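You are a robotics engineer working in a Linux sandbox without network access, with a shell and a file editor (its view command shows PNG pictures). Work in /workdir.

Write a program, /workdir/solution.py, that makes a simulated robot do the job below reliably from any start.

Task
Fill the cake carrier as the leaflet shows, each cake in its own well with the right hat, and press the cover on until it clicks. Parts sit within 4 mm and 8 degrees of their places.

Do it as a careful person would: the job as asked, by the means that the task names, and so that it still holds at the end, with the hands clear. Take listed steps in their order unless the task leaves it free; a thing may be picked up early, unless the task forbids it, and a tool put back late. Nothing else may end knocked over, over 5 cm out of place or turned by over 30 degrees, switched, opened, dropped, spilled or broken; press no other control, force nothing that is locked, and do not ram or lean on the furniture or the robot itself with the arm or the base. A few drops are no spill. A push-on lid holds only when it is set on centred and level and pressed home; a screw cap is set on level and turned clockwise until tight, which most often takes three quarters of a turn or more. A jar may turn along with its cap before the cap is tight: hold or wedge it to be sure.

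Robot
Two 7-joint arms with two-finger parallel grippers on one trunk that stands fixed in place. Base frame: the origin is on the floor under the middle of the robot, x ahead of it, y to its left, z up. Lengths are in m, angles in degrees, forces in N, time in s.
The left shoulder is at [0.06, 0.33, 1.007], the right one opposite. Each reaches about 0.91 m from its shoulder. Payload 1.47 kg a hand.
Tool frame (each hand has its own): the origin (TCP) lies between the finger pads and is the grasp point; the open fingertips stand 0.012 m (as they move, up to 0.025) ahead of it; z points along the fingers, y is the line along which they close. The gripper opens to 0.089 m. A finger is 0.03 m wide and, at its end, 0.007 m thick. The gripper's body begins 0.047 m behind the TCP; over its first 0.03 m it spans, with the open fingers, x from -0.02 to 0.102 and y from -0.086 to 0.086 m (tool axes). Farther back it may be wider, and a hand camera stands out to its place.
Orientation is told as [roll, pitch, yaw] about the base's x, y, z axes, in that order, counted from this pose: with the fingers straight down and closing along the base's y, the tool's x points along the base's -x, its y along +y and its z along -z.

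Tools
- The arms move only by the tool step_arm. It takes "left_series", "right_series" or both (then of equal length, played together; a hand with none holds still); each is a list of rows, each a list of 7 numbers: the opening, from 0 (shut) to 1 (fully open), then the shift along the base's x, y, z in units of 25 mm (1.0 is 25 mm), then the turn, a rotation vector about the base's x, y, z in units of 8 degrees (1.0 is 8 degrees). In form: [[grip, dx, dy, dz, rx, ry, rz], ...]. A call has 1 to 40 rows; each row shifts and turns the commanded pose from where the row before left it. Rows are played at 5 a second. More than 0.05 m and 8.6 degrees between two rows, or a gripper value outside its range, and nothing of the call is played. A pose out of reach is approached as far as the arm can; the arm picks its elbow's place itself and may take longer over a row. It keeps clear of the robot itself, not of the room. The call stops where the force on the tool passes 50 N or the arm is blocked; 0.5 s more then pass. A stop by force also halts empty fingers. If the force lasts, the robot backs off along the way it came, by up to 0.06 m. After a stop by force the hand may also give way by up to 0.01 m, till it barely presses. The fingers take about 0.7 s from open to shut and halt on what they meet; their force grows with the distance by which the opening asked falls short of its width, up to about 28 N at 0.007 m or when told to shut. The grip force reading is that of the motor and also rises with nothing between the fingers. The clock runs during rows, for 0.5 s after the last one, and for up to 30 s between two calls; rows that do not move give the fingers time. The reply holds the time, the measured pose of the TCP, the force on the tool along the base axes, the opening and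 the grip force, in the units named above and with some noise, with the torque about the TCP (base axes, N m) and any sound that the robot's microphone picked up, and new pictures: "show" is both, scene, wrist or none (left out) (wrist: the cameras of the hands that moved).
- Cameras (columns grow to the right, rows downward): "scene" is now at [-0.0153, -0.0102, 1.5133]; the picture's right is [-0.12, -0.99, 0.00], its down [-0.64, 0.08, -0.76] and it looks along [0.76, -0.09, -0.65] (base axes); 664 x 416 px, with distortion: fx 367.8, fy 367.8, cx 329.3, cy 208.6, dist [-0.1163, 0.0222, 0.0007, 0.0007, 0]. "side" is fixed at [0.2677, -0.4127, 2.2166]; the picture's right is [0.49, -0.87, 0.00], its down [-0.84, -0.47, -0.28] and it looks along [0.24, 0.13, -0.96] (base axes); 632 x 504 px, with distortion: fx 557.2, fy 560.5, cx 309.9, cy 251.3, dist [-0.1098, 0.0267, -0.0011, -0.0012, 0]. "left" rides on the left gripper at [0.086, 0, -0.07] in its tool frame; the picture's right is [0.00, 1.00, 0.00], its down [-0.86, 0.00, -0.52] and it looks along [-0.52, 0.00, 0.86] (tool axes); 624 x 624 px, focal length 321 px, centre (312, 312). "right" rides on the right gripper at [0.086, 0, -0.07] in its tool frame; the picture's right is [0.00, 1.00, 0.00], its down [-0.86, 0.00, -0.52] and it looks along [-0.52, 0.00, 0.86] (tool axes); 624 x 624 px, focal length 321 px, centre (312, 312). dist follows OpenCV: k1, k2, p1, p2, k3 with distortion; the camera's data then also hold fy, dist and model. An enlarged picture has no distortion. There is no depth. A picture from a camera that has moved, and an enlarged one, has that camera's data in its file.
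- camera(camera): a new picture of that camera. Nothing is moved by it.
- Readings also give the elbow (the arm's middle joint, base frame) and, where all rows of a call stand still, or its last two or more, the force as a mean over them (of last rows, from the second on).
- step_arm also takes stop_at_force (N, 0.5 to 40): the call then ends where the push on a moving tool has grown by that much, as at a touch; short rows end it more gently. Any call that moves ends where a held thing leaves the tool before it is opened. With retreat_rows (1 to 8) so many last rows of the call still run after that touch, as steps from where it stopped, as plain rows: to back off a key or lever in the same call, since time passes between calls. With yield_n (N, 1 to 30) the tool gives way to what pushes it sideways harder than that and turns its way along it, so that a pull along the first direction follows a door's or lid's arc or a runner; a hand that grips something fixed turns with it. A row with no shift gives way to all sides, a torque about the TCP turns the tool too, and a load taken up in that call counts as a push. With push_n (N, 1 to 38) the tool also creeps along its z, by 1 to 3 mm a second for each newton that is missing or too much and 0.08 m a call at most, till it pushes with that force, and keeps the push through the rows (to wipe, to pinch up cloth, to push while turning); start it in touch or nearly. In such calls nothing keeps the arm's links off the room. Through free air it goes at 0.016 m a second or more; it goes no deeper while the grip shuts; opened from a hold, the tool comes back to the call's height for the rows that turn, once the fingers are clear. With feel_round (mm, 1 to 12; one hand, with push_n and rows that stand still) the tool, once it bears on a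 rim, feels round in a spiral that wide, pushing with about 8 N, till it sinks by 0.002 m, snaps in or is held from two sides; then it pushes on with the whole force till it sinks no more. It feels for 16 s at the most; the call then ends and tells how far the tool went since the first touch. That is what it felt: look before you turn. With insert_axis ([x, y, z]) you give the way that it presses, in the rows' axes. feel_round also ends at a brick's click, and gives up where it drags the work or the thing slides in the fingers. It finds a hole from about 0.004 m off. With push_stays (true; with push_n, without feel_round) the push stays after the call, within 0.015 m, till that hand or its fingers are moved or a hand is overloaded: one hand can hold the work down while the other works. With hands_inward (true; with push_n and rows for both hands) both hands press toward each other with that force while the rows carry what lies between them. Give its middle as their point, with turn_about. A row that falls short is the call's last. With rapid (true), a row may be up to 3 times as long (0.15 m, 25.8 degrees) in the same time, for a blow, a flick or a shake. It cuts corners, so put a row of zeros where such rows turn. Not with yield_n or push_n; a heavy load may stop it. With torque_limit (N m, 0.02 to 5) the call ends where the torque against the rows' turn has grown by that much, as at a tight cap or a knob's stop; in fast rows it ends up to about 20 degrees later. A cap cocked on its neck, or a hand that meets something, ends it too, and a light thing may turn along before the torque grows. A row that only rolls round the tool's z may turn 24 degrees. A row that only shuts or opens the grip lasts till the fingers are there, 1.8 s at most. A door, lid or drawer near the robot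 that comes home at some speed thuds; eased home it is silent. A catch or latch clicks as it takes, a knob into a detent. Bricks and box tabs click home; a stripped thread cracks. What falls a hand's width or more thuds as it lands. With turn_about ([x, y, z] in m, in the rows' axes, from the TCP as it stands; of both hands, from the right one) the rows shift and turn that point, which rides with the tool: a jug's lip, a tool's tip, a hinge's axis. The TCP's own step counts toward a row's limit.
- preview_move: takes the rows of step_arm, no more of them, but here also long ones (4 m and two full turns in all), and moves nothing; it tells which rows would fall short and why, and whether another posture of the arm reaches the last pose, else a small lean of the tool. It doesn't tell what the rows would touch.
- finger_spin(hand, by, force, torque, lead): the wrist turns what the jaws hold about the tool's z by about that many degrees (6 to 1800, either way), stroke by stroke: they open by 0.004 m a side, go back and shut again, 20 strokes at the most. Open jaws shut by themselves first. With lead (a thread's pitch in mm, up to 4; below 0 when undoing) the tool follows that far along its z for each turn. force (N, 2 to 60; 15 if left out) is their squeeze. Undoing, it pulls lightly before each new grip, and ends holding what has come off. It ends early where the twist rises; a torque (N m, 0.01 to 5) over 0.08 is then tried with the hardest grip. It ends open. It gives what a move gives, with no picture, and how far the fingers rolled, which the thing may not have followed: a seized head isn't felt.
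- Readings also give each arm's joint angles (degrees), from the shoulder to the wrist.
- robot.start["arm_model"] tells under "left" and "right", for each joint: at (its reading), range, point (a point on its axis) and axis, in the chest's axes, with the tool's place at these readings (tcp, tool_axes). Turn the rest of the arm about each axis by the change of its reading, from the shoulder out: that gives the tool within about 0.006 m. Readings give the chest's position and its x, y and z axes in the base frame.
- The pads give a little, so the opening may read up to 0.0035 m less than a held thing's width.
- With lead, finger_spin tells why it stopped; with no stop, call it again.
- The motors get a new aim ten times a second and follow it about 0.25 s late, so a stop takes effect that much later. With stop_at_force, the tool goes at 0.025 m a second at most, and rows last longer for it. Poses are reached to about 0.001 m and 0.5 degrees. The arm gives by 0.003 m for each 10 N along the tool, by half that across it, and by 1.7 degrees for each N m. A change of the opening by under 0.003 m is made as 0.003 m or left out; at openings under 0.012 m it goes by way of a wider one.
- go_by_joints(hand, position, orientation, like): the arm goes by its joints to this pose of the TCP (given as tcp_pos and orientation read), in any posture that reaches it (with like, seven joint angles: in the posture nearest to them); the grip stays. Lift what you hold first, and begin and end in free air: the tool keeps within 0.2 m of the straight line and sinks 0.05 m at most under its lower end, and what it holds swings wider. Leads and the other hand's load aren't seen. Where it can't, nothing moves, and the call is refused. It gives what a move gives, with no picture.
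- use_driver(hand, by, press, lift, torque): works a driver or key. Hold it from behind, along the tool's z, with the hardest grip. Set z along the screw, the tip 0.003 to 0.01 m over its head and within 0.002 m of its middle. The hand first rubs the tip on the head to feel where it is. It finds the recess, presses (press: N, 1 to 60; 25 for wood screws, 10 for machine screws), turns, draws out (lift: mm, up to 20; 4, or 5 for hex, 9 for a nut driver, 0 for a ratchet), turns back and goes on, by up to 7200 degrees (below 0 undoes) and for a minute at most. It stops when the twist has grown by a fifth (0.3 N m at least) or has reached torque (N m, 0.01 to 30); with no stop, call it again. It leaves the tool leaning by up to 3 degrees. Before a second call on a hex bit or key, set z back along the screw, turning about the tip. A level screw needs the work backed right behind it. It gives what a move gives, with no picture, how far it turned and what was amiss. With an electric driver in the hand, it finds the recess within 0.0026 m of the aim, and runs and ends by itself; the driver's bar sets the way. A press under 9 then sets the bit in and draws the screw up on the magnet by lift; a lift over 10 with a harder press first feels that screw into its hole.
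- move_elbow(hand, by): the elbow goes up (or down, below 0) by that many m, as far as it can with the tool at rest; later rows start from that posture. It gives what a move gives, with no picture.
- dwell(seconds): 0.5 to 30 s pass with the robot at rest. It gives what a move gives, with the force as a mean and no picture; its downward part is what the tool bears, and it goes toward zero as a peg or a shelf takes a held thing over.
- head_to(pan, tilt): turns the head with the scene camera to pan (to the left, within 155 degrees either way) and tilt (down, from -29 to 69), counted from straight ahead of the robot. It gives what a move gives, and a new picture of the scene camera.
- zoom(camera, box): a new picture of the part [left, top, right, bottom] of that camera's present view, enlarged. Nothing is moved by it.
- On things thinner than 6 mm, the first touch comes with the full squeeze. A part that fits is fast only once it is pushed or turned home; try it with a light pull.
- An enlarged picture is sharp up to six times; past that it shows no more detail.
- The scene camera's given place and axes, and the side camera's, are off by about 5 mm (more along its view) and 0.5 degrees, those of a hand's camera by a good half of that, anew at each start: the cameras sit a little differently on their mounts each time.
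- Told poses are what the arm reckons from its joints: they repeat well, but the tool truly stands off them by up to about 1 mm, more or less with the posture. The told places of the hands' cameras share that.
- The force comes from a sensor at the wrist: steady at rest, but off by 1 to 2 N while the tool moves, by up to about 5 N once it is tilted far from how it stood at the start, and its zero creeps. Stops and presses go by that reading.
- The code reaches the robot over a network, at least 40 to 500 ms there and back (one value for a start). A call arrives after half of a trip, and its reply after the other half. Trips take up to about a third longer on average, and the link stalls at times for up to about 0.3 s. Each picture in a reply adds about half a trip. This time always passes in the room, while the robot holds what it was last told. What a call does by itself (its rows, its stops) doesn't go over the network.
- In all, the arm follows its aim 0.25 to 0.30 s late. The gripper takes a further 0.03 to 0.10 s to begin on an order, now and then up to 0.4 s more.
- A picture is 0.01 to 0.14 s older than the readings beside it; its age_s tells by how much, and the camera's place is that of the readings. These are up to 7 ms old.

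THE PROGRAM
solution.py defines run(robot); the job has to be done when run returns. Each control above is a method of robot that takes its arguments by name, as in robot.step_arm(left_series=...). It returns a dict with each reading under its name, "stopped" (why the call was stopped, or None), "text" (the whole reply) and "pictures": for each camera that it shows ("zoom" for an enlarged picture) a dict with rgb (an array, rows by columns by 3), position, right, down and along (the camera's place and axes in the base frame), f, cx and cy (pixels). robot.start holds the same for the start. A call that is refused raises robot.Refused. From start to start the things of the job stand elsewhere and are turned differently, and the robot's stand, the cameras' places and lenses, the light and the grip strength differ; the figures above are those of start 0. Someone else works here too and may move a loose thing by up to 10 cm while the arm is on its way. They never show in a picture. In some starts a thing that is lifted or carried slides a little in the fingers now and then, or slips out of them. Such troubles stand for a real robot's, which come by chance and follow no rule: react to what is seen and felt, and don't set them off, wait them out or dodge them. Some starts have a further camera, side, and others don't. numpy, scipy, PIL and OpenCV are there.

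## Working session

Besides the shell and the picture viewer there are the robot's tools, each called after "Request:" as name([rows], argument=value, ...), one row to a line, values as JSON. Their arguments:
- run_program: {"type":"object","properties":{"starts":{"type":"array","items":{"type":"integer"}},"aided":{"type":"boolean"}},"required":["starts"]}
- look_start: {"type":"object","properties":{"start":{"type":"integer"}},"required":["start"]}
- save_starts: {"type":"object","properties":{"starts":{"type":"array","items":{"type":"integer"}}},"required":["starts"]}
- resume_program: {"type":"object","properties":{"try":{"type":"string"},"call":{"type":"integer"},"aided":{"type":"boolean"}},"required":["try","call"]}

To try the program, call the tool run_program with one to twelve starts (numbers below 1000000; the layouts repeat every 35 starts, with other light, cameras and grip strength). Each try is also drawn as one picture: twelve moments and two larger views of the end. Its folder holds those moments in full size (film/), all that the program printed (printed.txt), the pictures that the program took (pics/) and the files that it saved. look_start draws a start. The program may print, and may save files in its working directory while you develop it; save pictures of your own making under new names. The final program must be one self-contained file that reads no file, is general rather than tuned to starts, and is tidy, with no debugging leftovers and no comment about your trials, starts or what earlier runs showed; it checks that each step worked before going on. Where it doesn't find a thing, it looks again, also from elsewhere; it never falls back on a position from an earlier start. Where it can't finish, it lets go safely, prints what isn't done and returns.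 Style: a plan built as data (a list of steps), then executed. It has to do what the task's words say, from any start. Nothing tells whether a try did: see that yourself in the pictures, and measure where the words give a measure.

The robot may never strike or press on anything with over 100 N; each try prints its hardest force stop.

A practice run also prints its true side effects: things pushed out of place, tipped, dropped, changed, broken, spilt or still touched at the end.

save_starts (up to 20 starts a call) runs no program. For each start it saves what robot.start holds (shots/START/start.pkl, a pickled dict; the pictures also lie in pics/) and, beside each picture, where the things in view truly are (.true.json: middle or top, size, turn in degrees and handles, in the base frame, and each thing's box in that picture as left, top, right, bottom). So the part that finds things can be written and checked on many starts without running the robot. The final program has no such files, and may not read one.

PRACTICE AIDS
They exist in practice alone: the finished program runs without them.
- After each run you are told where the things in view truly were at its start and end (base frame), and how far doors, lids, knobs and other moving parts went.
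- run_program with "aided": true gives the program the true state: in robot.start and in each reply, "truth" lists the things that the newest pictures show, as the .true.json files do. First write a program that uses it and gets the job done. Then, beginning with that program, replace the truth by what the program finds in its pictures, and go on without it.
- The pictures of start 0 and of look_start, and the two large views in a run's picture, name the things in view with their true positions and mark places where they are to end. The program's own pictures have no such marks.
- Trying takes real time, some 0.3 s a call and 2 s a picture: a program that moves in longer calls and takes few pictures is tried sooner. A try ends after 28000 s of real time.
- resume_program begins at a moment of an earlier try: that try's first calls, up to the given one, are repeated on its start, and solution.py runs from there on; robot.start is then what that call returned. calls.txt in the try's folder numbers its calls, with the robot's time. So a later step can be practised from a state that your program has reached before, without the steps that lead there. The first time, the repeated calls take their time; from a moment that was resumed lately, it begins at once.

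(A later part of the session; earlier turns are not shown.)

```bash
cd /workdir && cat src/d_arm.py
```

```text
# ---------------------------------------------------------------- the robot's body and its motion

FULL_WIDTH = 0.0888
CAMERA_AT = np.array([0.086, 0.0, -0.07])
CAMERA_LEAN = 31.0
PADS_SEEN_OFF = np.array([0.00125, 0.0, -0.00205])


class Trouble(Exception):
    """A step went wrong and is worth another try."""


def tip_ahead(width):
    """How far the fingertips stand ahead of the TCP."""
    return np.sqrt(0.055 ** 2 - (width / 2 - 0.009) ** 2) - 0.030


@functools.cache
def hand_balls(width):
    """The gripper and its camera as balls (x, y, z, radius) in the tool frame."""
    tip, half = tip_ahead(width), width / 2
    tips = [(x, half + y, tip - 0.0015, 0.0015) for x in (-0.0135, 0.0135) for y in (0.0015, 0.0055)]
    pads = [(x, half + 0.0035, tip - back, 0.0035) for x in (-0.0115, 0, 0.0115) for back in (0.0035, 0.012)]
    shanks = [(x, half + 0.006, tip - back, 0.006) for x in (-0.009, 0.009) for back in (0.023, 0.035)]
    side = np.array(tips + pads + shanks + [
        (0, half + 0.014, tip - 0.048, 0.017), (0, half + 0.026, tip - 0.063, 0.019),
        (0, half / 2 + 0.031, tip / 2 - 0.077, 0.02), (0, 0.017, -0.067, 0.024),
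        (0, 0.024, -0.095, 0.032), (0.086, 0.007, -0.076, 0.027), (0, 0.04, -0.17, 0.02)])
    middle = [(0.05, 0, -0.092, 0.019), (0, 0, -0.125, 0.044), (0, 0, -0.16, 0.044), (-0.04, 0, -0.1, 0.017)]
    back_box = [(-0.053, y, z, 0.004) for y in (-0.012, 0, 0.012) for z in (-0.085, -0.1, -0.115)]
    return np.vstack([side, side * (1, -1, 1, 1), middle, back_box])


def carried(pose, balls):
    return np.c_[apply(pose, balls[:, :3]), balls[:, 3]]


class Solids:
    """Obstacles, each a box (pose, half sides) padded by a radius."""

    def __init__(self, boxes):
        poses, halves, pads = zip(*boxes)
        self.into, self.half, self.pad = inverse(np.array(poses)), np.array(halves, float), np.array(pads)

    def distances(self, points, which=slice(None)):
        into = self.into[which].astype(np.float32)
        local = points.astype(np.float32) @ into[:, :3, :3].reshape(-1, 3).T + into[:, :3, 3].ravel()
        out = np.abs(local).reshape(len(points), -1, 3) - self.half[which].astype(np.float32)
        x, y, z = out[..., 0], out[..., 1], out[..., 2]
        beyond = np.sqrt(np.maximum(x, 0) ** 2 + np.maximum(y, 0) ** 2 + np.maximum(z, 0) ** 2)
        return beyond + np.minimum(np.maximum(np.maximum(x, y), z), 0) - self.pad[which]

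    def gap(self, points, radii):
        """The least clearance, up to 0.05, of each of n sets of balls (n x k x 3)."""
        if points.size > 60000 and len(points) > 1:
            return np.concatenate([self.gap(half, radii) for half in np.array_split(points, 2)])
        middles = points.mean(0)
        spread = norm(points - middles).max(0) + radii
        near = self.distances(middles) - spread[:, None] < 0.05
        gaps = np.full(len(points), 0.05)
        balls = near.any(1)
        if balls.any():
            each = self.distances(points[:, balls].reshape(-1, 3), near.any(0)).min(1)
            gaps = np.minimum(gaps, (each.reshape(len(points), -1) - radii[balls]).min(1))
        return gaps


def spins(axis, angles):
    return Rotation.from_rotvec(np.outer(angles, axis)).as_matrix()


class Arm:
    """Kinematics of one arm; joint angles are in radians."""

    UPPER = np.array([0.0525, 0, 0.293])
    FORE = np.array([-0.0775, 0, 0.3425])
    HAND = np.array([-0.076, 0, 0.2468])
    FLIP = np.diag([-1.0, -1.0, 1.0])
    LINKS = [("shoulder", [(0, 0, -0.19, 0.055), (0, 0, -0.1, 0.055)]),
             ("upper", [(0, 0.085, 0, 0.055), (0, 0.08, 0.1, 0.055), (0, 0, 0.17, 0.055)]),
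             ("elbow", [(0, 0, 0, 0.055), (0, 0.09, 0, 0.052), (-0.0775, 0.085, 0.06, 0.052),
                        (-0.0775, 0, 0.08, 0.05), (-0.0775, 0, 0.17, 0.05)]),
             ("fore", [(0, 0.04, -0.13, 0.045), (0, 0.075, -0.07, 0.04), (0, 0.075, 0, 0.045)]),
             ("wrist", [(0, 0, 0, 0.047), (-0.076, 0, -0.025, 0.047), (-0.076, 0, 0.02, 0.045),
                        (-0.076, 0, 0.07, 0.043)])]
    RADII = np.array([ball[3] for _, balls in LINKS for ball in balls])

    def __init__(self, start, name):
        model = start["arm_model"][name]
        self.name, self.side = name, 1 if name == "left" else -1
        self.limits = np.radians(np.array(model["range"]) + (6, -6))
        self.limits[1, 0] = np.radians(-62)
        self.shoulder = np.array(start["chest position"]) + model["point"][0]

    def frames(self, q):
        """Axes and origin of each link for a stack of postures."""
        k, n = -self.side, len(q)
        shoulder = np.tile(self.shoulder, (n, 1))
        upper = spins(Z, k * q[:, 0]) @ spins(Y, q[:, 1])
        rolled = upper @ spins(Z, k * q[:, 2])
        elbow_at, elbow = shoulder + rolled @ self.UPPER, rolled @ spins(Y, q[:, 3])
        wrist_at, fore = elbow_at + elbow @ self.FORE, elbow @ spins(Z, k * q[:, 4])
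        wrist = fore @ spins(Y, q[:, 5])
        return {"shoulder": (np.tile(np.eye(3), (n, 1, 1)), shoulder), "upper": (upper, shoulder),
                "elbow": (elbow, elbow_at), "fore": (fore, wrist_at), "wrist": (wrist, wrist_at),
                "tool": (wrist @ spins(Z, k * q[:, 6]) @ self.FLIP, wrist_at + wrist @ self.HAND)}

    def tool_pose(self, q):
        axes, origin = self.frames(q[None])["tool"]
        return frame(axes[0], origin[0])

    def solve(self, pose):
        """The postures that reach a pose, for each of a fine row of angles of the last joint."""
        k = -self.side
        q7 = np.radians(np.arange(-168, 169, 2.0))
        wrist = pose[:3, :3] @ self.FLIP @ spins(Z, -k * q7)
        span = pose[:3, 3] - wrist @ self.HAND - self.shoulder
        a, b = norm(self.UPPER), norm(self.FORE)
        cos_bend = (norm(span) ** 2 - a * a - b * b) / (2 * a * b)
        fits = np.abs(cos_bend) < 0.99
        if not fits.any():
            return np.zeros((0, 7))
        q7, wrist, span = q7[fits], wrist[fits], unit(span[fits])
        q4 = np.arccos(cos_bend[fits]) + np.arctan2(*self.UPPER[::2]) - np.arctan2(*self.FORE[::2])
        bend = spins(Y, q4)
        own_span, own_fore = unit(self.UPPER + bend @ self.FORE), bend[:, :, 2]
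        along = (own_span * own_fore).sum(1)
        own_out = own_fore - along[:, None] * own_span
        lean = (wrist[:, :, 1] * span).sum(1)
        across = wrist[:, :, 1] - lean[:, None] * span + 1e-12
        cos_swivel = -along * lean / (norm(own_out) * norm(across))
        sin_swivel = np.sqrt(np.clip(1 - cos_swivel ** 2, 0, 1))
        own = np.stack([own_span, unit(own_out), np.cross(own_span, unit(own_out))], -2)
        found = []
        for sign in (1, -1):
            out = cos_swivel[:, None] * unit(across) + sign * sin_swivel[:, None] * np.cross(span, unit(across))
            rolled = np.stack([span, out, np.cross(span, out)], -1) @ own
            rest = np.swapaxes(rolled @ bend, 1, 2) @ wrist
            q5, q6 = np.arctan2(-rest[:, 0, 1], rest[:, 1, 1]), np.arctan2(-rest[:, 2, 0], rest[:, 2, 2])
            for way in (1, -1):
                q1 = np.arctan2(way * rolled[:, 1, 2], way * rolled[:, 0, 2])
                q2 = way * np.arccos(np.clip(rolled[:, 2, 2], -1, 1))
                q3 = np.arctan2(way * rolled[:, 2, 1], -way * rolled[:, 2, 0])
                found.append(np.stack([k * q1, q2, k * q3, q4, k * q5, q6, q7], 1)[sin_swivel > 0])
        q = np.vstack(found)
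        return q[((q > self.limits[:, 0]) & (q < self.limits[:, 1])).all(1)]

    def strain(self, q):
        """How awkward postures are: twisted, near a limit or near a singularity."""
        spare = np.minimum(q - self.limits[:, 0], self.limits[:, 1] - q)
        return (q ** 2 @ (0.25, 0.05, 0.4, 0, 0.12, 0, 0.03) + np.exp(-spare / 0.1).sum(1)
                + 0.5 * np.exp(-(q[:, 5] / 0.2) ** 2) + np.exp(-(q[:, 3] - 0.5) / 0.15))

    def balls(self, q, tool_balls):
        frames = self.frames(q)
        parts = [(name, np.array(balls)[:, :3] * (1, self.side, 1)) for name, balls in self.LINKS]
        points = [at @ np.swapaxes(frames[name][0], 1, 2) + frames[name][1][:, None]
                  for name, at in parts + [("tool", tool_balls[:, :3])]]
        return np.concatenate(points, 1), np.concatenate([self.RADII, tool_balls[:, 3]])

    def boxes(self, q, opening, berth, drop=0.0):
        """The arm as an obstacle with a berth round it, while it goes down by drop."""
        points, radii = self.balls(q[None], hand_balls(opening))
        return [(shift(*point - Z * drop / 2), Z * drop / 2, radius + berth) for point, radius in zip(points[0], radii)]

    def gap(self, q, tool_balls, solids, bare=False):
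        """The clearance of each posture from itself and from the obstacles; bare leaves the tool out of the latter."""
        points, radii = self.balls(q, tool_balls)
        moving = slice(2, len(self.RADII) if bare else None)
        gaps = solids.gap(points[:, moving], radii[moving] + 0.012)
        for inner, outer, margin in ((slice(0, 5), slice(10, None), 0.025), (slice(5, 11), slice(17, None), 0.01)):
            apart = norm(points[:, inner, None] - points[:, None, outer]) - radii[inner, None] - radii[outer]
            gaps = np.minimum(gaps, apart.min((1, 2)) - margin)
        return gaps

    def posture(self, pose, tool_balls, solids, near=None, pull=0.1, bare=False):
        """The easiest free posture for a pose and its cost, which is infinite where there is none."""
        q = self.solve(pose)
        cost = self.strain(q) + (0 if near is None else pull * ((q - near) ** 2).sum(1))
        order = np.argsort(cost)
        for batch in (order[:12], order[12::3]):
            if len(batch):
                gaps = self.gap(q[batch], tool_balls, solids, bare)
                if gaps.max() > 0:
                    total = np.where(gaps > 0, cost[batch] + 0.5 * np.exp(-np.abs(gaps) / 0.015), np.inf)
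                    return q[batch[total.argmin()]], total.min()
        return None, np.inf

    def length(self, path):
        """How far the tool and the joints travel through some postures; the tool's ups and downs count double."""
        steps = np.vstack([np.linspace(a, b, 8) for a, b in zip(path, path[1:])])
        places = self.frames(steps)["tool"][1] * (1, 1, 2)
        return norm(np.diff(places, axis=0)).sum() + 0.05 * norm(np.diff(steps, axis=0)).sum()

    def route(self, start, goal, tool_balls, solids, ease=0.0):
        """Postures that lead to the goal along free, straight lines in joint space, by a slim margin if need be."""
        ends = np.minimum(self.gap(np.array([start, goal]), tool_balls, solids), 0.004) - 0.002
        chance = np.random.default_rng(0)

        def free(a, b, margin=0.002):
            steps = np.linspace(a, b, int(np.abs(b - a).max() / 0.05) + 3)
            least = (ends + 0.04 * np.abs(steps[:, None] - (start, goal)).max(2)).min(1)
            return (self.gap(steps, tool_balls, solids) > np.minimum(least, margin) - ease).all()

        def tightened(*vias):
            path = np.array([start, *vias, goal])
            for k in chance.integers(1, len(path) - 1, 200):
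                trial = path.copy()
                trial[k] += chance.uniform(0, 0.3) * (path[[k - 1, k + 1]].mean(0) - path[k])
                trial[k] = np.clip(trial[k] + chance.normal(0, 0.08, 7), *self.limits.T)
                if self.length(trial) < self.length(path) and all(free(trial[k], path[k + i], 0.012) for i in (-1, 1)):
                    path = trial
            return list(path[1:])

        if free(start, goal):
            return [goal]
        from_start, from_goal = [], []
        for spread in np.linspace(0.1, 0.9, 300):
            via = start + chance.uniform() * (goal - start) + chance.normal(0, spread, 7) - 0.2 * np.eye(7)[1]
            via = np.clip(via, *self.limits.T)
            if self.gap(via[None], tool_balls, solids)[0] < 0.005 - ease:
                continue
            first, last = free(start, via), free(via, goal)
            if first and last:
                return tightened(via)
            pairs = [(via, b) for b in from_goal[-4:] if first] + [(a, via) for a in from_start[-4:] if last]
            for a, b in pairs:
                if free(a, b):
                    return tightened(a, b)
            from_start += [via] * int(first)
            from_goal += [via] * int(last)
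        if ease < 0.01:
            return self.route(start, goal, tool_balls, solids, ease + 0.004)
        raise Trouble(f"no free way for the {self.name} arm")


class Hand(Arm):
    """One arm with its gripper and its camera, as it is driven."""

    def __init__(self, robot, name, hands):
        super().__init__(robot.start, name)
        self.robot, self.hands, self.reply = robot, hands, robot.start
        self.aim, self.opening = self.pose, FULL_WIDTH
        self.gains = np.ones(3, np.float32)
        self.mount = self.told_mount = inverse(self.pose) @ View(robot.start["pictures"][name], self.gains).pose
        self.home = self.joints

    def read(self, what):
        return np.array(self.reply[f"{self.name}_{what}"], float)

    @property
    def pose(self):
        axes = Rotation.from_euler("xyz", self.read("orientation"), degrees=True).as_matrix()
        return frame(axes, self.read("tcp_pos")) @ FINGERS_DOWN

    @property
    def joints(self):
        return np.radians(self.read("joint angles"))

    @property
    def parked(self):
        return norm(self.pose[:3, 3] - self.tool_pose(self.home)[:3, 3]) < 0.015

    def took(self, reply, aim):
        """Take note of the reply to a move; tells whether that ended without a stop, which halts both hands."""
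        self.aim = aim
        for hand in self.hands.values():
            hand.reply = reply
            hand.aim = hand.pose if reply["stopped"] else hand.aim
        return not reply["stopped"]

    def go(self, q, splits=4):
        """Go to a posture by the joints, in halves where the way is bent or is refused."""
        pose, half_way = self.tool_pose(q), (self.joints + q) / 2
        sag = self.tool_pose(half_way)[:3, 3] - (pose[:3, 3] + self.pose[:3, 3]) / 2
        if not splits or (norm(sag) < 0.08 and sag[2] > -0.03):
            angles = Rotation.from_matrix((pose @ FINGERS_DOWN)[:3, :3]).as_euler("xyz", degrees=True)
            try:
                reply = self.robot.go_by_joints(hand=self.name, position=pose[:3, 3].tolist(),
                                                orientation=angles.tolist(), like=np.degrees(q).tolist())
            except self.robot.Refused as why:
                if not splits:
                    raise Trouble(f"the {self.name} arm refused a move: {why}")
            else:
                if not self.took(reply, pose):
                    raise Trouble(f"the {self.name} arm {reply['stopped']}")
                return
        self.go(half_way, splits - 1)
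        self.go(q, splits - 1)

    def line(self, pose, stride=0.02, rest=0, **options):
        """Move straight to a pose; tells whether the hand got there without a stop."""
        way = pose[:3, 3] - self.aim[:3, 3]
        twist = Rotation.from_matrix(pose[:3, :3] @ self.aim[:3, :3].T).as_rotvec(degrees=True)
        count = int(np.clip(np.ceil(max(norm(way) / stride, norm(twist) / 5)), 1, 40 - rest))
        grip = float(np.clip(self.opening / FULL_WIDTH, 0, 1))
        rows = [[grip, *(way / count / 0.025).tolist(), *(twist / count / 8).tolist()]] * count
        rows += [[grip] + [0.0] * 6] * rest
        return self.took(self.robot.step_arm(**{f"{self.name}_series": rows}, **options), pose)

    def lower(self, pose, force):
        """Go down to a pose, slowly for the last stretch; gives the height at which a touch ended that."""
        if self.line(shift(z=0.03) @ pose, 0.005, rest=1, stop_at_force=force + 1):
            self.aim = self.pose
            self.line(pose, 0.0015, rest=1, stop_at_force=force)
        return self.pose[2, 3] - pose[2, 3]

    def lift(self, pose):
        """Withdraw to a pose, also if a load stirs in the fingers on the way."""
        for _ in range(4):
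            if self.line(pose, 0.01):
                break

    def bear(self, force):
        """A small step up or down that brings the upward force on the tool nearer to this one."""
        step = np.clip(0.0004 * (self.read("contact_force")[2] - force), -0.005, 0.005)
        self.line(shift(z=step) @ self.aim, 0.002, rest=4)

    def bear_down(self, force):
        for _ in range(8):
            if self.read("contact_force")[2] < force - 4:
                self.bear(force)

    def grip(self, opening):
        if opening != self.opening:
            self.opening = opening
            self.line(self.aim, rest=2)

    def view(self, picture):
        """A picture of this hand's camera, with the gripper masked out."""
        view = View(picture, self.gains)
        view.tool = view.pose @ inverse(self.told_mount)
        view.pose = view.tool @ self.mount
        half = self.read("width") / 2
        tip = tip_ahead(2 * half)
        pad = grid((-0.017, 0.017), (half - 0.001, half + 0.014), (tip + 0.001, tip - 0.05))
        knuckle = np.vstack([grid((-0.017, 0.022), (half + 0.001, half + 0.03), tip - 0.037),
                             grid((-0.017, 0.022), (0.012, 0.1), -0.058)])
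        body = grid((-0.03, 0.027), (-0.1, 0.1), (-0.046, -0.06))
        for part in (pad, pad * (1, -1, 1), knuckle, knuckle * (1, -1, 1), body):
            view.hide(apply(view.tool, part))
        return view

    def picture(self):
        self.line(self.aim, show="wrist")
        return self.reply["pictures"][self.name]

    def zoom(self, point, radius):
        self.line(self.aim)
        lens = self.robot.start["pictures"][self.name]
        local = apply(inverse(self.pose @ self.mount), [point])[0]
        centre, scale = np.array([lens["cx"], lens["cy"]]), lens["f"] / local[2]
        half = min(radius * scale, centre.min())
        middle = np.clip(centre + local[:2] * scale, half, 2 * centre - half)
        box = np.r_[middle - half, middle + half].tolist()
        return self.view(self.robot.zoom(camera=self.name, box=box)["pictures"]["zoom"])

    def calibrate(self, pictures):
        """Take the colour balance from the table and the camera's true place from the open fingers' outlines."""
        self.gains = np.mean([wood_gains(picture) for picture in pictures], 0)
        views = [View(picture, self.gains) for picture in pictures]
        for view in views:
            view.pose = self.told_mount
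        half, tip = self.read("width") / 2, tip_ahead(self.read("width"))
        pad = np.array([(-0.015, 0, -0.034), (-0.015, 0, -0.0015), (-0.0135, 0, 0), (0.0135, 0, 0),
                        (0.015, 0.002, -0.0004), (0.015, 0.0072, -0.0004), (0.015, 0.0072, -0.016)])
        edges = [Edge("dark", (pad + (0, half, tip)) * (1, side, 1) + PADS_SEEN_OFF) for side in (1, -1)]
        seen, _ = fit(views, edges, np.eye(4), (0.004,) * 3 + (0.3,) * 3, (0.01, 0.006, 0.003, 0.0015, 0.001))
        self.mount = inverse(seen) @ self.told_mount


def camera_pose(place, yaw, lean):
    """The tool pose that has the camera at a place, looking lean degrees off straight down towards yaw."""
    return shift(*place) @ tool(yaw, CAMERA_LEAN + lean) @ shift(*-CAMERA_AT)
```

```bash
cd /workdir && cat src/e_room.py
```

```text
# ---------------------------------------------------------------- planning grips

@dataclass(eq=False)
class Grip:
    """The tool's pose in a thing's frame, the openings that go with it and how far it may be rolled."""
    pose: np.ndarray
    width: float
    squeeze: float
    approach: float
    release: float
    roll: float
    cost: float

    def balls(self, placing):
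        return np.vstack([hand_balls(self.width), hand_balls(self.release if placing else self.approach)])

    def poses(self, thing, place, placing, eased=False):
        """The tool poses that have this grip on the thing at a place, from above and clear of the deck."""
        poses, balls = place.pose @ symmetries(thing.shape.turns or 36) @ self.pose, self.balls(placing)
        poses = poses[(np.abs(poses[:, 2, 1]) < np.sin(np.radians(self.roll))) & (poses[:, 2, 2] < -0.08)]
        lacking = place.deck - (apply(poses, balls[:, :3])[..., 2] - balls[:, 3]).min(1)
        poses[:, 2, 3] += np.maximum(lacking, 0)
        return poses[lacking < 0.0003 + (max(place.sink + 0.003, 0.008 * placing) if eased else place.sink)]


def grips(height, jaws, leans, slides=(0.0,), depths=(0.006,), yaw=0, skew=0, cost=0.0, flip=False):
    """Grips on a point of the thing's axis that lies slide off the pads' middle and depth behind their tips.

    leans maps each lean to its cost; later slides and depths cost more than earlier ones.
    With flip, each also comes with the camera on the other side.
    """
    return [Grip(shift(z=height) @ turn(X, skew) @ tool(yaw, lean) @ shift(-slide, 0, depth - tip_ahead(jaws[0]))
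                 @ turn(Z, half_turn), *jaws, cost + extra + 0.12 * i + 0.2 * j)
            for lean, extra in leans.items() for i, slide in enumerate(slides) for j, depth in enumerate(depths)
            for half_turn in (0, 180)[:1 + flip]]


# The width held; the openings to squeeze, to approach and to let go; the greatest roll.
TAB_ENDS = (0.06, 0, 0.08, 0.075, 30)
TAB_FACES = (0.013, 0, 0.04, 0.03, 30)
HANDLE = (0.016, 0, 0.046, 0.04, 45)
HANDLE_ASKEW = (0.018, 0, 0.046, 0.04, 65)
CAKE = (0.045, 0.043, 0.066, 0.06, 13)
BAND = (0.024, 0.018, 0.038, 0.036, 25)
BAND_TIGHT = (0.024, 0.018, 0.032, 0.032, 35)
CONE = (0.015, 0.008, 0.028, 0.026, 35)
PICK = (0.003, 0, 0.012, 0.012, 45)
BLOCK = (0.05, 0, 0.075, 0.07, 5)
SHUT = (0, 0, 0, 0, 5)
# Grips that cost this much serve only to fetch a thing out of a place where no other grip gets at it.
AWKWARD = 6
GRIPS = {
    "insert": grips(0.034, TAB_ENDS, {10: 0, 25: 0, 35: 0.05, 45: 0.2}, yaw=90)
    + grips(0.034, TAB_FACES, {0: 0, 20: 0, 35: 0.05, 45: 0.2}),
    "cover": grips(0.136, HANDLE, {0: 0, 15: 0.1, 30: 0.4, 45: 1.2, 58: AWKWARD, 68: AWKWARD})
    + [grip for skew in (-56, -47, -36, -25, 25, 36, 47, 56) for grip in grips(
        0.136, HANDLE_ASKEW, {0: 0, 25: 0.2, 45: 0.5}, depths=(0.008,), skew=skew, cost=AWKWARD + abs(skew) / 20)],
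    "cake": grips(0.029, CAKE, {10: 0, 25: 0, 35: 0.1, 45: 0.3, 70: 1}, (-0.002, -0.007), (0.006, 0.004)),
    "hat": grips(0.0045, BAND, {66: 0, 72: 0, 78: 0.05}, (-0.004, -0.007, -0.01), (0.004, 0.002))
    + grips(0.0065, BAND, {60: 0.2, 72: 0}, (-0.012,), (0.004,), cost=0.3)
    + grips(0.0045, BAND, {92: 0, 105: 0, 120: 0.1, 135: 0.3}, (0.0, 0.008), (0.005, 0.0025), flip=True)
    + grips(0.0045, BAND, {92: 0, 105: 0}, (-0.01,), (0.003,), cost=0.3, flip=True)
    + grips(0.023, CONE, {60: 0, 90: 0, 110: 0}, (-0.013,), (0.004,), cost=2, flip=True)
    + grips(-0.009, PICK, {92: 0, 105: 0, 120: 0.1, 135: 0.2}, (0.009,), (0.006, 0.003), cost=2, flip=True)
    + grips(0.0045, BAND_TIGHT, dict.fromkeys(range(45, 140, 15), 0), (0, 0.008, -0.008, 0.013, -0.013), (0.002,),
            cost=AWKWARD, flip=True),
    "block": [replace(grip, pose=shift(x) @ grip.pose) for x in (0, -0.04, 0.04, -0.07, 0.07) for yaw in (0, 180)
              for grip in grips(0.014, BLOCK, {0: 0, 30: 0.1, 50: 0.3}, yaw=yaw, cost=15 * abs(x))],
}
PRESSES = grips(0, SHUT, {15: 0, 35: 0, 55: 0.2}, (-0.015,), (0,))
# What a hand keeps clear of the other one when both are at work.
BERTH = 0.022
COVER_RISE = 0.115


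@dataclass
class Reach:
    """A hand at a thing: the tool's pose, and the arm's posture when it hovers above that."""
    hand: Hand
    grip: Grip
    pose: np.ndarray
    posture: np.ndarray
    cost: float
    helper: "Reach" = None


@dataclass
class Place:
    """Where a thing is or is to go: the fingers stay above the deck and may let it sink the last bit."""
    pose: np.ndarray
    deck: float = TABLE_Z
    sink: float = 0.0
    host: Thing = None
    rise: float = 0.08


@dataclass
class Room:
    """The table with the things on it, and the ways to take hold of them."""
    hands: list
    table: np.ndarray = None
    things: list = field(default_factory=list)
    tried: list = field(default_factory=list)
    kept_free: list = field(default_factory=list)

    def partner(self, hand):
        return next(one for one in self.hands if one is not hand)

    def boxes(self, hand, height=0.0, partner=None):
        """The table, barred up to a height above it, the wall, the trunk and the other arm (at home or as given).

        Until the tall things are found, all the room that they may take is barred too.
        """
        other = self.partner(hand)
        boxes = [(self.table @ shift(0.375, 0, -0.1), (0.375, 0.6, 0.1 + height), 0),
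                 (self.table @ shift(0, 1.114, 0), (2, 0.5, 2), 0),
                 (shift(-0.3, 0, 0.6), (0.46, 0.5, 0.16), 0), (shift(-0.15, 0, 1), (0, 0, 0.6), 0.05)]
        boxes += partner or other.boxes(other.home, FULL_WIDTH, 0.045)
        unknown = {"cover": (self.table @ shift(0.375, 0, 0), (0.375, 0.6, 0.18), 0),
                   "leaflet": (self.table @ shift(0.62, 0.15, 0), (0.22, 0.4, 0.35), 0)}
        return boxes + [part for kind, part in unknown.items() if all(thing.kind != kind for thing in self.things)]

    def others(self, *skip):
        return [part for thing in self.things if thing not in skip for part in thing.boxes()]

    def reach(self, hand, thing, grip, place, placing, like=None, partner=None):
        """The best way for a hand to have this grip on the thing at a place.

        With like, an earlier choice is brought up to date: the tool keeps about that turn and the margins are eased.
        """
        leeway = 0.0 if like is None else 0.0015
        poses, balls = grip.poses(thing, place, placing, like is not None), grip.balls(placing)
        poses = poses[norm(apply(poses, [-Arm.HAND * Z])[:, 0] - hand.shoulder) < 0.72]
        turned = np.zeros(len(poses)) if like is None else angle(poses, like)
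        poses, turned = poses[turned < 16], turned[turned < 16]
        best = Reach(hand, grip, None, None, np.inf)
        if not len(poses):
            return best
        boxes = self.boxes(hand, partner=partner) + self.others(thing, place.host)
        boxes += place.host.boxes()[1:] if place.host else []
        near, points = Solids(boxes[1:]), apply(poses, balls[:, :3])
        gaps = np.min([near.gap(points + Z * lift, balls[:, 3]) for lift in (0, 0.012, 0.03, 0.055)], 0)
        outward = unit((poses[:, :3, 3] - hand.shoulder) * (1, 1, 0))
        costs = 2 * np.exp(-np.abs(gaps) / 0.003) + 3 * poses[:, 2, 1] ** 2 + grip.cost + turned / 30
        costs += 4 * max(-hand.side * place.pose[1, 3] - 0.12, 0)
        order = np.argsort(costs - (poses[:, :3, 2] * outward).sum(1) - 0.2 * (poses[:, :3, 0] * outward).sum(1))
        solids, tried = Solids(boxes), 0
        for k in order[gaps[order] > 0.0012 - leeway][:8]:
            low, strain = hand.posture(poses[k], balls, solids, bare=True)
            if low is not None:
                high, more = hand.posture(shift(z=place.rise) @ poses[k], balls, solids, low, 1.0, bare=True)
                cost = costs[k] + (strain + more) / 2
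                if cost < best.cost:
                    best = Reach(hand, grip, poses[k], high, cost)
                tried += high is not None
            if tried == 2:
                break
        return best

    def reaches(self, thing, place, placing, dearest=AWKWARD):
        """All that is feasible of the hands and grips, cheapest first; what was tried before costs more."""
        found = [self.reach(hand, thing, grip, place, placing)
                 for hand in self.hands for grip in GRIPS[thing.kind] if grip.cost < dearest]
        for one, old in itertools.product(found, self.tried):
            one.cost += (one.hand is old.hand) * (0.1 + 0.2 * (angle(one.grip.pose, old.grip.pose) < 3))
        return sorted((one for one in found if one.cost < np.inf), key=lambda one: one.cost)

    def holder(self, thing):
        """The block, if the thing is a hat that sticks in it."""
        for block in self.things:
            if (thing.kind, block.kind) == ("hat", "block") and tilt(thing.pose) < 25:
                if (np.abs((inverse(block.pose) @ thing.pose)[:3, 3]) < (0.14, 0.025, 0.045)).all():
                    return block
        return None

    def helper(self, thing, pull):
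        """The best way for the other hand to hold the block down while a hat is pulled out of it."""
        block, hand = self.holder(thing), self.partner(pull.hand)
        puller = pull.hand.boxes(pull.posture, pull.grip.approach, BERTH, Place.rise)
        hole, options = (inverse(block.pose) @ thing.pose)[0, 3], []
        for offset, grip in itertools.product((-0.1, -0.075, -0.055, 0.055, 0.075, 0.1), PRESSES):
            beyond = 0.14 - np.sign(offset) * (hole + offset)
            if beyond > 0.8 * abs(offset):
                place = Place(block.pose @ shift(hole + offset, 0, BLOCK_TOP), TABLE_Z + BLOCK_TOP, 0.003, block)
                options.append(self.reach(hand, Thing("hat"), grip, place, False, partner=puller))
                options[-1].cost += abs(offset) / beyond
        return min(options, key=lambda one: one.cost)

    def site(self, thing):
        block = self.holder(thing)
        if block:
            return Place(thing.pose, TABLE_Z + BLOCK_TOP + 0.001, 0.002, block)
        return Place(thing.pose, rise=COVER_RISE if thing.kind == "cover" else Place.rise)

    def picks(self, thing, dearest=AWKWARD):
        """The ways to pick a thing up, cheapest first; a wedged hat takes a grip on its band and a helper."""
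        picks = self.reaches(thing, self.site(thing), False, dearest)
        if not (thing.wedged and self.holder(thing)):
            return picks
        pulls = [replace(one, helper=self.helper(thing, one)) for one in varied(picks) if one.grip.width == BAND[0]]
        for one in pulls:
            one.cost += one.helper.cost / 2
        return sorted((one for one in pulls if one.cost < np.inf), key=lambda one: one.cost)

    def move(self, thing, pose):
        """Take note that a thing has come to another pose, with what sticks in it."""
        for rider in [one for one in self.things if self.holder(one) is thing]:
            rider.pose = pose @ inverse(thing.pose) @ rider.pose
        thing.pose = pose

    def without(self, absent):
        return replace(self, things=[thing for thing in self.things if thing not in absent])

    def effort(self, thing, goal, dearest):
        """The least cost of taking a thing up plus that of setting it down at the goal, whatever the grips."""
        ends = [self.picks(thing, dearest)] + ([self.reaches(thing, goal, True)] if goal else [])
        return sum(reaches[0].cost if reaches else np.inf for reaches in ends)

    def clearing(self, thing, goal, movable):
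        """One of the movable things and a spot for it that help to get a thing to its goal, or two Nones."""
        absent = sorted(movable, key=lambda one: (one.kind != "block", -norm(one.middle - thing.middle)))
        dearest = AWKWARD if self.without(absent).effort(thing, goal, AWKWARD) < np.inf else np.inf
        for other in list(absent):
            rest = [one for one in absent if one is not other]
            if self.without(rest).effort(thing, goal, dearest) < np.inf:
                absent = rest
        if self.without(absent).effort(thing, goal, dearest) == np.inf:
            return None, None
        between = np.mean([hand.shoulder for hand in self.hands], 0) + 0.42 * X
        for other in reversed(absent):
            room, home, options = self.without([one for one in absent if one is not other]), other.pose, []
            picks = varied(self.picks(other) or self.picks(other, np.inf))
            for spot in self.spots(other, between if other is self.holder(thing) else other.middle)[:1000]:
                cost = min((self.reach(one.hand, other, one.grip, spot, True).cost for one in picks), default=np.inf)
                if cost < np.inf:
                    self.move(other, spot.pose)
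                    cost += room.effort(thing, goal, dearest)
                    self.move(other, home)
                options += [(cost, spot)] * int(cost < np.inf)
                if len(options) == 8:
                    break
            if options:
                return other, min(options, key=lambda option: option[0])[1]
        return None, None

    def hampers(self, coming, thing):
        """Whether something that is yet to come would meet a thing on its way down, or leave no grip for it."""
        balls = carried(thing.pose, thing.balls())
        if Solids(coming.boxes()).gap(balls[:, :3] - np.outer((0, 0.015, 0.03), Z)[:, None], balls[:, 3]).min() < 0.001:
            return True
        if norm(coming.middle - thing.middle) > 0.16 or self.holder(thing):
            return False
        return not replace(self, things=self.things + [coming]).picks(thing) and bool(self.transfer(thing, None)[1])

    def spots(self, thing, towards):
        """Free places on the bare table, those with room round them and near a point first."""
        rest, balls = thing.shape.rests[0][0], thing.balls()
        rest = rest if thing.kind == "hat" else np.eye(4)
        centres = apply(self.table, grid(np.arange(0.07, 0.6, 0.04), np.arange(-0.52, 0.5, 0.04), 0))
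        yaws = [0] if thing.kind == "cake" else np.arange(0, 360 / max(thing.shape.turns, 1), 30)
        poses = np.array([planar(x, y, yaw) @ rest for x, y, _ in centres for yaw in yaws])
        points = apply(poses, balls[:, :3])
        gaps = Solids(self.others(thing) + self.kept_free).gap(points, balls[:, 3])
        on_table = np.abs(apply(inverse(self.table), points.reshape(-1, 3)) - (0.375, 0, 0)) < (0.355, 0.58, 1)
        fine = (gaps > 0.01) & on_table.reshape(len(poses), -1).all(1)
        order = np.argsort(norm(poses[:, :2, 3] - towards[:2]) - 6 * gaps)
        sink = 0.008 if thing.kind == "hat" else 0.002
        return [Place(poses[k], sink=sink) for k in order[fine[order]]]

    def viewpoint(self, point, distance, leans, earlier=()):
        """The hand and the posture that have a camera on a point most easily, from another side than earlier views."""
        options = [(np.inf, None, None)]
        for hand in self.hands:
            solids = Solids(self.boxes(hand, 0.1) + self.others())
            for (rank, lean), aside in itertools.product(enumerate(leans), (0, 25, -25)):
                yaw = heading(point - hand.shoulder) + aside
                place = point + apply(turn(Z, yaw) @ turn(Y, -lean - 8), [Z * distance])[0]
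                if all(unit(place - point) @ unit(view.eye - point) < 0.95 for view in earlier):
                    posture, cost = hand.posture(camera_pose(place, yaw, lean), hand_balls(FULL_WIDTH), solids)
                    options.append((cost + rank + 0.3 * hand.parked, hand, posture))
        return min(options, key=lambda option: option[0])[1:]

    def transfer(self, thing, goal):
        """How to pick a thing up and where to put it: (cost, reach, place), at the goal or at a spot on the way."""
        easy = self.best_transfer(thing, goal, AWKWARD)
        return easy if easy[1] else self.best_transfer(thing, goal, np.inf)

    def best_transfer(self, thing, goal, dearest):
        picks = self.picks(thing, dearest)
        if not picks:
            return np.inf, None, None
        finals = self.reaches(thing, goal, True) if goal else []
        options = [(pick.cost + final.cost, pick, goal) for pick in picks for final in finals
                   if (pick.hand, pick.grip) == (final.hand, final.grip)]
        direct = min(options, key=lambda option: option[0], default=(np.inf, None, None))
        if direct[0] < 5 or (goal and not finals):
            return direct
        options, spots = [direct], self.spots(thing, (goal.pose if goal else thing.pose)[:3, 3])
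        for k, spot in enumerate(spots[:1000]):
            if not k:
                picks = varied(pick for pick in picks if len(pick.grip.poses(thing, spot, True)))
                finals = varied(final for final in finals if len(final.grip.poses(thing, Place(spot.pose), False)))
            onward = min((final.cost + self.reach(final.hand, thing, final.grip, Place(spot.pose), False).cost
                          for final in finals), default=np.inf if goal else 0)
            if onward < 7 and picks:
                cost, pick = min(((pick.cost + self.reach(pick.hand, thing, pick.grip, spot, True).cost, pick)
                                  for pick in picks), key=lambda option: option[0])
                if cost < np.inf:
                    options.append((2 + onward + cost / 2, pick, spot))
            if len(options) > 6:
                break
        return min(options, key=lambda option: option[0])


def varied(reaches):
    """The cheapest of each hand and turn of the grip among reaches sorted by cost."""
    kinds = {}
    for one in reaches:
        kinds.setdefault((one.hand, *np.round(one.grip.pose[:3, :3], 2).ravel()), one)
    return list(kinds.values())[:8]
```

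```bash
cd /workdir && sed -n 1,330p src/f_job.py
```

```text
# ---------------------------------------------------------------- the job

# Where the cameras survey the table from: the hand, the place along the table and the lean. The first two are homes.
STATIONS = (("right", -0.42, 12), ("left", 0.38, 0), ("left", 0.1, 15), ("right", -0.17, -5))
# The least share of its edges by which a thing counts as found, and by which a known one counts as still there.
SEEN = {"base": 0.35, "insert": 0.35, "cover": 0.3, "block": 0.3, "sheet": 0.2, "leaflet": 0.3, "cake": 0.5, "hat": 0.5}
SEEN_AGAIN = 0.35
# The share from which a part needs no closer look.
SURE = {"insert": 0.65, "cover": 0.55, "cake": 0.7, "hat": 0.7}
TOUCH = {"insert": 6, "cover": 6, "block": 6, "cake": 3, "hat": 2.5}
# To draw a wedged hat out: the forces on the block and on the hat, and the opening that grips it.
HOLD_DOWN, PULL, PULL_SQUEEZE = 33, 15, 0.012
# For each kind on its seat: the height that the fingers stay above, how far it may sink, and the hovering height.
SEATING = {"insert": (0.022, 0, 0.08), "cake": (0.023, 0, 0.08), "hat": (0.0505, 0.008, 0.08),
           "cover": (0, 0, COVER_RISE)}
# The opening at which the camera sees enough between the fingers.
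PEEP = 0.038
IN_HAND_SLACK = (0.004, 0.0005, 0.004, 1.5, 8, 1.5)
# Ways in which a thing may have swung or slid in the fingers.
SWAYS = [np.eye(4), shift(z=0.006), shift(x=-0.006)]
SWAYS += [turn(axis, way * degrees) for degrees in range(6, 31, 6) for axis in (X, Y) for way in (1, -1)]
SEATED_SLACK = (0.004, 0.004, 0.001, 1, 1, 1)
FREE_SLACK = (0.006, 0.006, 0.012, 12, 12, 12)
# So many tries in a row may bring the job no further before it is given up.
TRIES = 6


@dataclass(eq=False)
class Step:
    """A part to be set on its seat, which is given in the frame of an earlier step's part."""
    kind: str
    colour: str = ""
    host: "Step" = None
    seat: np.ndarray = None
    thing: Thing = None

    def __str__(self):
        return f"{self.colour} {self.kind}".strip()

    @property
    def place(self):
        deck, sink, rise = SEATING[self.kind]
        return Place(self.host.thing.pose @ self.seat, TABLE_Z + deck, sink, self.host.thing, rise)


def make_plan(base, recipe, left, right):
    """The leaflet's steps; far wells come first, so that no hand reaches over what is already in place."""
    wells = apply(base.pose, WELLS)
    first = Step("base", thing=base)
    insert = Step("insert", host=first, seat=shift(z=FLOOR))
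    cakes = [Step("cake", flavour, insert, shift(*well)) for well, (flavour, _) in zip(WELLS, recipe)]
    hats = [Step("hat", colour, cake, shift(z=CAKE_TOP)) for cake, (_, colour) in zip(cakes, recipe)]
    return [first, insert, *(cakes[i] for i in np.argsort(-norm(wells - left))),
            *(hats[i] for i in np.argsort(-norm(wells - right))), Step("cover", host=first, seat=shift(z=FLOOR))]


@dataclass
class Load:
    """What a hand holds, and where it came from."""
    hand: Hand
    thing: Thing
    grip: Grip
    origin: Place


class Job:
    def __init__(self, robot):
        self.robot = robot
        self.hands = {}
        for name in ("left", "right"):
            self.hands[name] = Hand(robot, name, self.hands)
        self.room = Room(list(self.hands.values()))
        self.plan, self.views, self.earlier, self.load = [], [], [], None
        self.base = self.block_home = None
        self.chance = np.random.default_rng(0)

    # ---- moving about

    def partner_boxes(self, hand):
        other = self.room.partner(hand)
        return other.boxes(other.joints, other.opening, BERTH)

    def swing(self, hand, posture, opening):
        """Bring an arm to a posture through free air; the fingers close before it and open after it."""
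        if hand.pose[2, 3] < TABLE_Z + 0.07:
            hand.lift(shift(z=Place.rise) @ hand.aim)
        hand.grip(min(hand.opening, opening))
        balls, thing = hand_balls(hand.opening), None
        if self.load and self.load.hand is hand:
            thing, grip = self.load.thing, self.load.grip
            balls = np.vstack([hand_balls(grip.width), carried(inverse(grip.pose), thing.balls())])
        solids = Solids(self.room.boxes(hand, 0.055, self.partner_boxes(hand)) + self.room.others(thing))
        for via in hand.route(hand.joints, posture, balls, solids):
            hand.go(via)
        hand.grip(opening)

    def park(self, hand):
        if not hand.parked:
            self.swing(hand, hand.home, FULL_WIDTH)

    def travel(self, hand, posture, opening=FULL_WIDTH):
        self.park(self.room.partner(hand))
        self.swing(hand, posture, opening)

    # ---- looking

    def inspect(self, point, radius, distance, leans=(0, 15, 30, -25, 40), earlier=()):
        hand, posture = self.room.viewpoint(point, distance, leans, earlier)
        if posture is None:
            return None
        self.travel(hand, posture)
        return hand.zoom(point, radius)

    def sees(self, thing, *views, slack=None):
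        """Measure a known thing anew, with what may lie before it masked out; tells whether it is there."""
        views = [view.copy() for view in views]
        for view, other in itertools.product(views, self.room.things):
            opaque = not other.shape.turns or (self.load and other is self.load.thing and other.kind != "cover")
            nearer = norm(other.middle - view.eye) < norm(thing.middle - view.eye) - 0.005
            if other is not thing and opaque and (nearer or other.middle[2] > thing.middle[2] - 0.003):
                view.hide(other.hull())
        before = thing.pose
        seen = thing.measure(views, slack) > SEEN_AGAIN
        thing.pose = thing.pose if seen else before
        return seen

    def close_up(self, hand, thing):
        return hand.zoom(thing.middle, thing.radius + 0.015)

    def find_table(self):
        picture = self.robot.start["pictures"]["scene"]
        for pan, down in ((0, 45), (-15, 50), (15, 40), (0, 55)):
            table, score = find_table(View(picture, wood_gains(picture)))
            if score > 0.4:
                return table
            picture = self.robot.head_to(pan=pan, tilt=down)["pictures"]["scene"]
        raise Trouble("the table is not to be seen")

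    def overview(self):
        """Pictures of the whole table, from a little elsewhere each time."""
        room, pictures = self.room, []
        room.table = self.find_table() if room.table is None else room.table
        self.earlier, room.things, room.kept_free = (self.loose() + self.earlier)[:40], [], []
        for k, (name, y, lean) in enumerate(STATIONS):
            hand, at = self.hands[name], np.array([0.15, y, 0.47])
            if self.views and k > 1:
                at += self.chance.uniform((-0.06, -0.12, -0.03), (0.06, 0.08, 0.03))
            at = np.maximum(apply(room.table, [at])[0], (0.42, -9, 0))
            poses = [camera_pose(at, heading(room.table[:, 0]) + aside, lean) for aside in (0, 12, -12)]
            options = [hand.posture(pose, hand_balls(FULL_WIDTH), Solids(room.boxes(hand))) for pose in poses]
            posture = min(options, key=lambda option: option[1])[0]
            if posture is not None:
                self.travel(hand, posture)
                hand.home = posture if k < 2 else hand.home
                pictures.append((hand, hand.picture()))
        if not self.views:
            for name, hand in self.hands.items():
                hand.calibrate([self.robot.start["pictures"][name]] + [one for h, one in pictures if h is hand])
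        self.views = [hand.view(picture) for hand, picture in pictures]

    def guesses(self, part, count):
        """Where things like a part may be: as all pictures show it, as it was before, as single pictures show it."""
        area = apply(self.room.table, [[0.3, 0, 0]])[0], (0.4, 0.66)
        yield from find(self.views, part, *area, count)
        if part.kind in SEATING:
            yield from (part.at(one.pose) for one in self.earlier if one.is_a(part))
            singles = [one for view in self.views for one in find([view], part, *area, count + 2)]
            yield from sorted(singles, key=lambda one: -one.share)

    def look_closer(self, guess):
        """What near pictures show at a guess. It takes two unless the thing plainly lies on the table."""
        big, views = bool(guess.shape.turns), []
        area = guess.middle, (0.1, 0.1) if big else (0.045, 0.045)

        def look():
            view = self.inspect(guess.middle, *((0.25, 0.36) if big else (0.085, 0.25)), earlier=views)
            if view:
                for known in filter(guess.is_a, self.room.things):
                    view.hide(known.hull())
                views.append(view)
            return view

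        if not look():
            return []
        found = find(views, guess, *area, 2)
        found = [thing for thing in found if thing.share > SURE[thing.kind] and not self.over_base(thing)]
        if not found:
            look()
            found = self.fallen(guess, views, area)
        return [self.check_wedged(thing, views) for thing in found]

    def fallen(self, part, views, area):
        """The thing like a part that the pictures show best, however it lies, as a list of one or none."""
        odd = [(score, part.at(pose)) for score, pose in part.candidates(views, *area, 2, part.odd_rests())[:24]]
        seen = [(score, thing) for score, thing in odd if self.sees(thing, *views, slack=FREE_SLACK)]
        return [thing for _, thing in sorted(seen, key=lambda one: -one[1].share - one[0] / 5)[:1]]

    def check_wedged(self, thing, views):
        """A hat that sticks in the block beside the holes is wedged."""
        block = self.room.holder(thing)
        if block:
            self.sees(block, *views)
            thing.wedged = norm((apply(block.pose, BLOCK_HOLES) - thing.pose[:3, 3])[:, :2]).min() > 0.0016
        return thing

    def over_base(self, thing):
        if not self.base:
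            return False
        points = apply(inverse(self.base.pose) @ thing.pose, thing.balls()[:, :3])
        return (np.abs(points[:, :2]) < (0.12, 0.084)).all(1).any()

    def search(self, kind, colour="", count=1):
        """Add so many loose things of a kind to the room; hats and parts that look doubtful get a closer look."""
        part, found, tried = Thing(kind, colour), [], []
        known = [thing for thing in self.room.things if thing.is_a(part)]

        def apart(thing, others, distance):
            return all(norm(thing.middle - other.middle) > distance for other in others)

        for guess in self.guesses(part, count + len(known)):
            if not apart(guess, known + found + tried, 0.03):
                continue
            tried.append(guess)
            doubtful = kind in SURE and (guess.share < SURE[kind] or tilt(guess.pose) > 12 or self.over_base(guess))
            for thing in self.look_closer(guess) if doubtful or kind == "hat" else [guess]:
                if len(found) < count and thing.share > SEEN[kind] and apart(thing, known + found, 0.02):
                    self.room.things.append(thing)
                    found.append(thing)
            if len(found) == count or len(tried) == count + 6:
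                break
        return found

    def require(self, kind, colour="", count=1):
        found = self.search(kind, colour, count)
        if len(found) < count:
            raise Trouble(f"no {Thing(kind, colour)} is to be seen")
        return found[0]

    def read_recipe(self, leaflet):
        plan_at = (leaflet.pose @ LEAFLET_PLAN)[:3, 3]
        for distance in (0.35, 0.28, 0.42):
            view = self.inspect(plan_at, 0.1, distance, (40, 25))
            recipe = read_leaflet(view, leaflet) if view else None
            if recipe:
                return recipe
        raise Trouble("the leaflet cannot be read")

    def survey(self):
        """Find everything, make the plan if there is none yet, and see which of its steps are done."""
        self.overview()
        leaflet = self.require("leaflet")
        for block in [self.require("block")] if self.block_home else self.search("block"):
            align(block, next((one for one in self.earlier if one.kind == "block"), block).pose)
        self.search("sheet")
        cover = self.require("cover")
        if self.over_base(cover):
            self.room.things += [step.thing for step in self.plan if step.thing]
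            self.set_aside(cover)
            return self.survey()
        self.base = self.require("base")
        for view in self.views:
            view.hide(apply(leaflet.pose @ LEAFLET_SHEET, grid((-0.21, 0.21), (0.015, 0.297), 0)))
        if not self.plan:
            shoulders = (hand.shoulder for hand in self.hands.values())
            self.plan = make_plan(self.base, self.read_recipe(leaflet), *shoulders)
        self.plan[0].thing = align(self.base, self.plan[0].thing.pose)
        for step in self.done():
            step.thing.pose = step.place.pose
            self.room.things.append(step.thing)
        self.views.append(self.review())
        wanted = [(step.kind, step.colour) for step in self.undone()[:-1]]
        for part in dict.fromkeys(wanted):
            self.require(*part, wanted.count(part))

    def review(self):
        """Look into the carrier from above: a step counts as done if its part is on its seat. Gives the picture."""
        view = self.inspect(self.base.middle, 0.17, 0.28)
        if not view or not self.sees(self.base, view):
            raise Trouble("the base is not where it was")
        for step in self.plan[1:-1]:
            thing, least = step.thing or Thing(step.kind, step.colour), 0 if step.thing else SURE[step.kind]
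            self.room.things = [other for other in self.room.things if other is not thing]
            step.thing = None
            if step.host.thing and self.seated(thing, step, view) and thing.share > least:
                step.thing = thing
                self.room.things.append(thing)
        return view

    def seated(self, thing, step, view):
        thing.pose = seat = step.place.pose
        fine = self.sees(thing, view, slack=SEATED_SLACK if thing.kind == "cake" else None)
        off = thing.pose[:3, 3] - seat[:3, 3]
        fine = fine and norm(off[:2]) < 0.004 and abs(off[2]) < 0.005 and tilt(thing.pose) < 8
        if fine:
            thing.pose = planar(*thing.pose[:2, 3], heading(thing.pose[:, 0]), seat[2, 3])
        return fine

    # ---- handling

    def pick(self, thing, goal):
        """Take a thing up; gives where to put it: at the goal, or at a spot from which it can be taken there."""
        for _ in range(5):
            _, rough, place = self.room.transfer(thing, goal)
            if not rough:
                self.make_room(thing, goal)
                continue
            self.room.tried.append(rough)
            self.travel(rough.hand, rough.posture, rough.grip.approach)
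            take = self.draw_out if rough.helper else self.seize
            if take(thing, rough):
                rough.hand.lift(shift(z=self.load.origin.rise) @ rough.hand.aim)
                return place
        raise Trouble(f"there is no way to take the {thing}")

    def seize(self, thing, rough):
        """From above a thing, measure it, go down and grip it; tells whether the chosen way was still free."""
        hand, grip = rough.hand, rough.grip
        spread = carried(hand.pose, hand_balls(PEEP))
        if hand.opening < PEEP and Solids(self.room.others(thing)).gap(spread[None, :, :3], spread[:, 3])[0] > 0.003:
            hand.grip(PEEP)
        if not self.sees(thing, self.close_up(hand, thing)):
            raise Trouble(f"the {thing} is not where it was")
        hand.grip(grip.approach)
        site = self.room.site(thing)
        origin = Place(thing.pose, sink=0.002, rise=site.rise)
        fine = self.room.reach(hand, thing, grip, site, False, rough.pose, self.partner_boxes(hand))
        if fine.cost == np.inf or norm(fine.pose[:3, 3] - rough.pose[:3, 3]) > 0.012:
            return False
        above = shift(z=origin.rise) @ fine.pose
```

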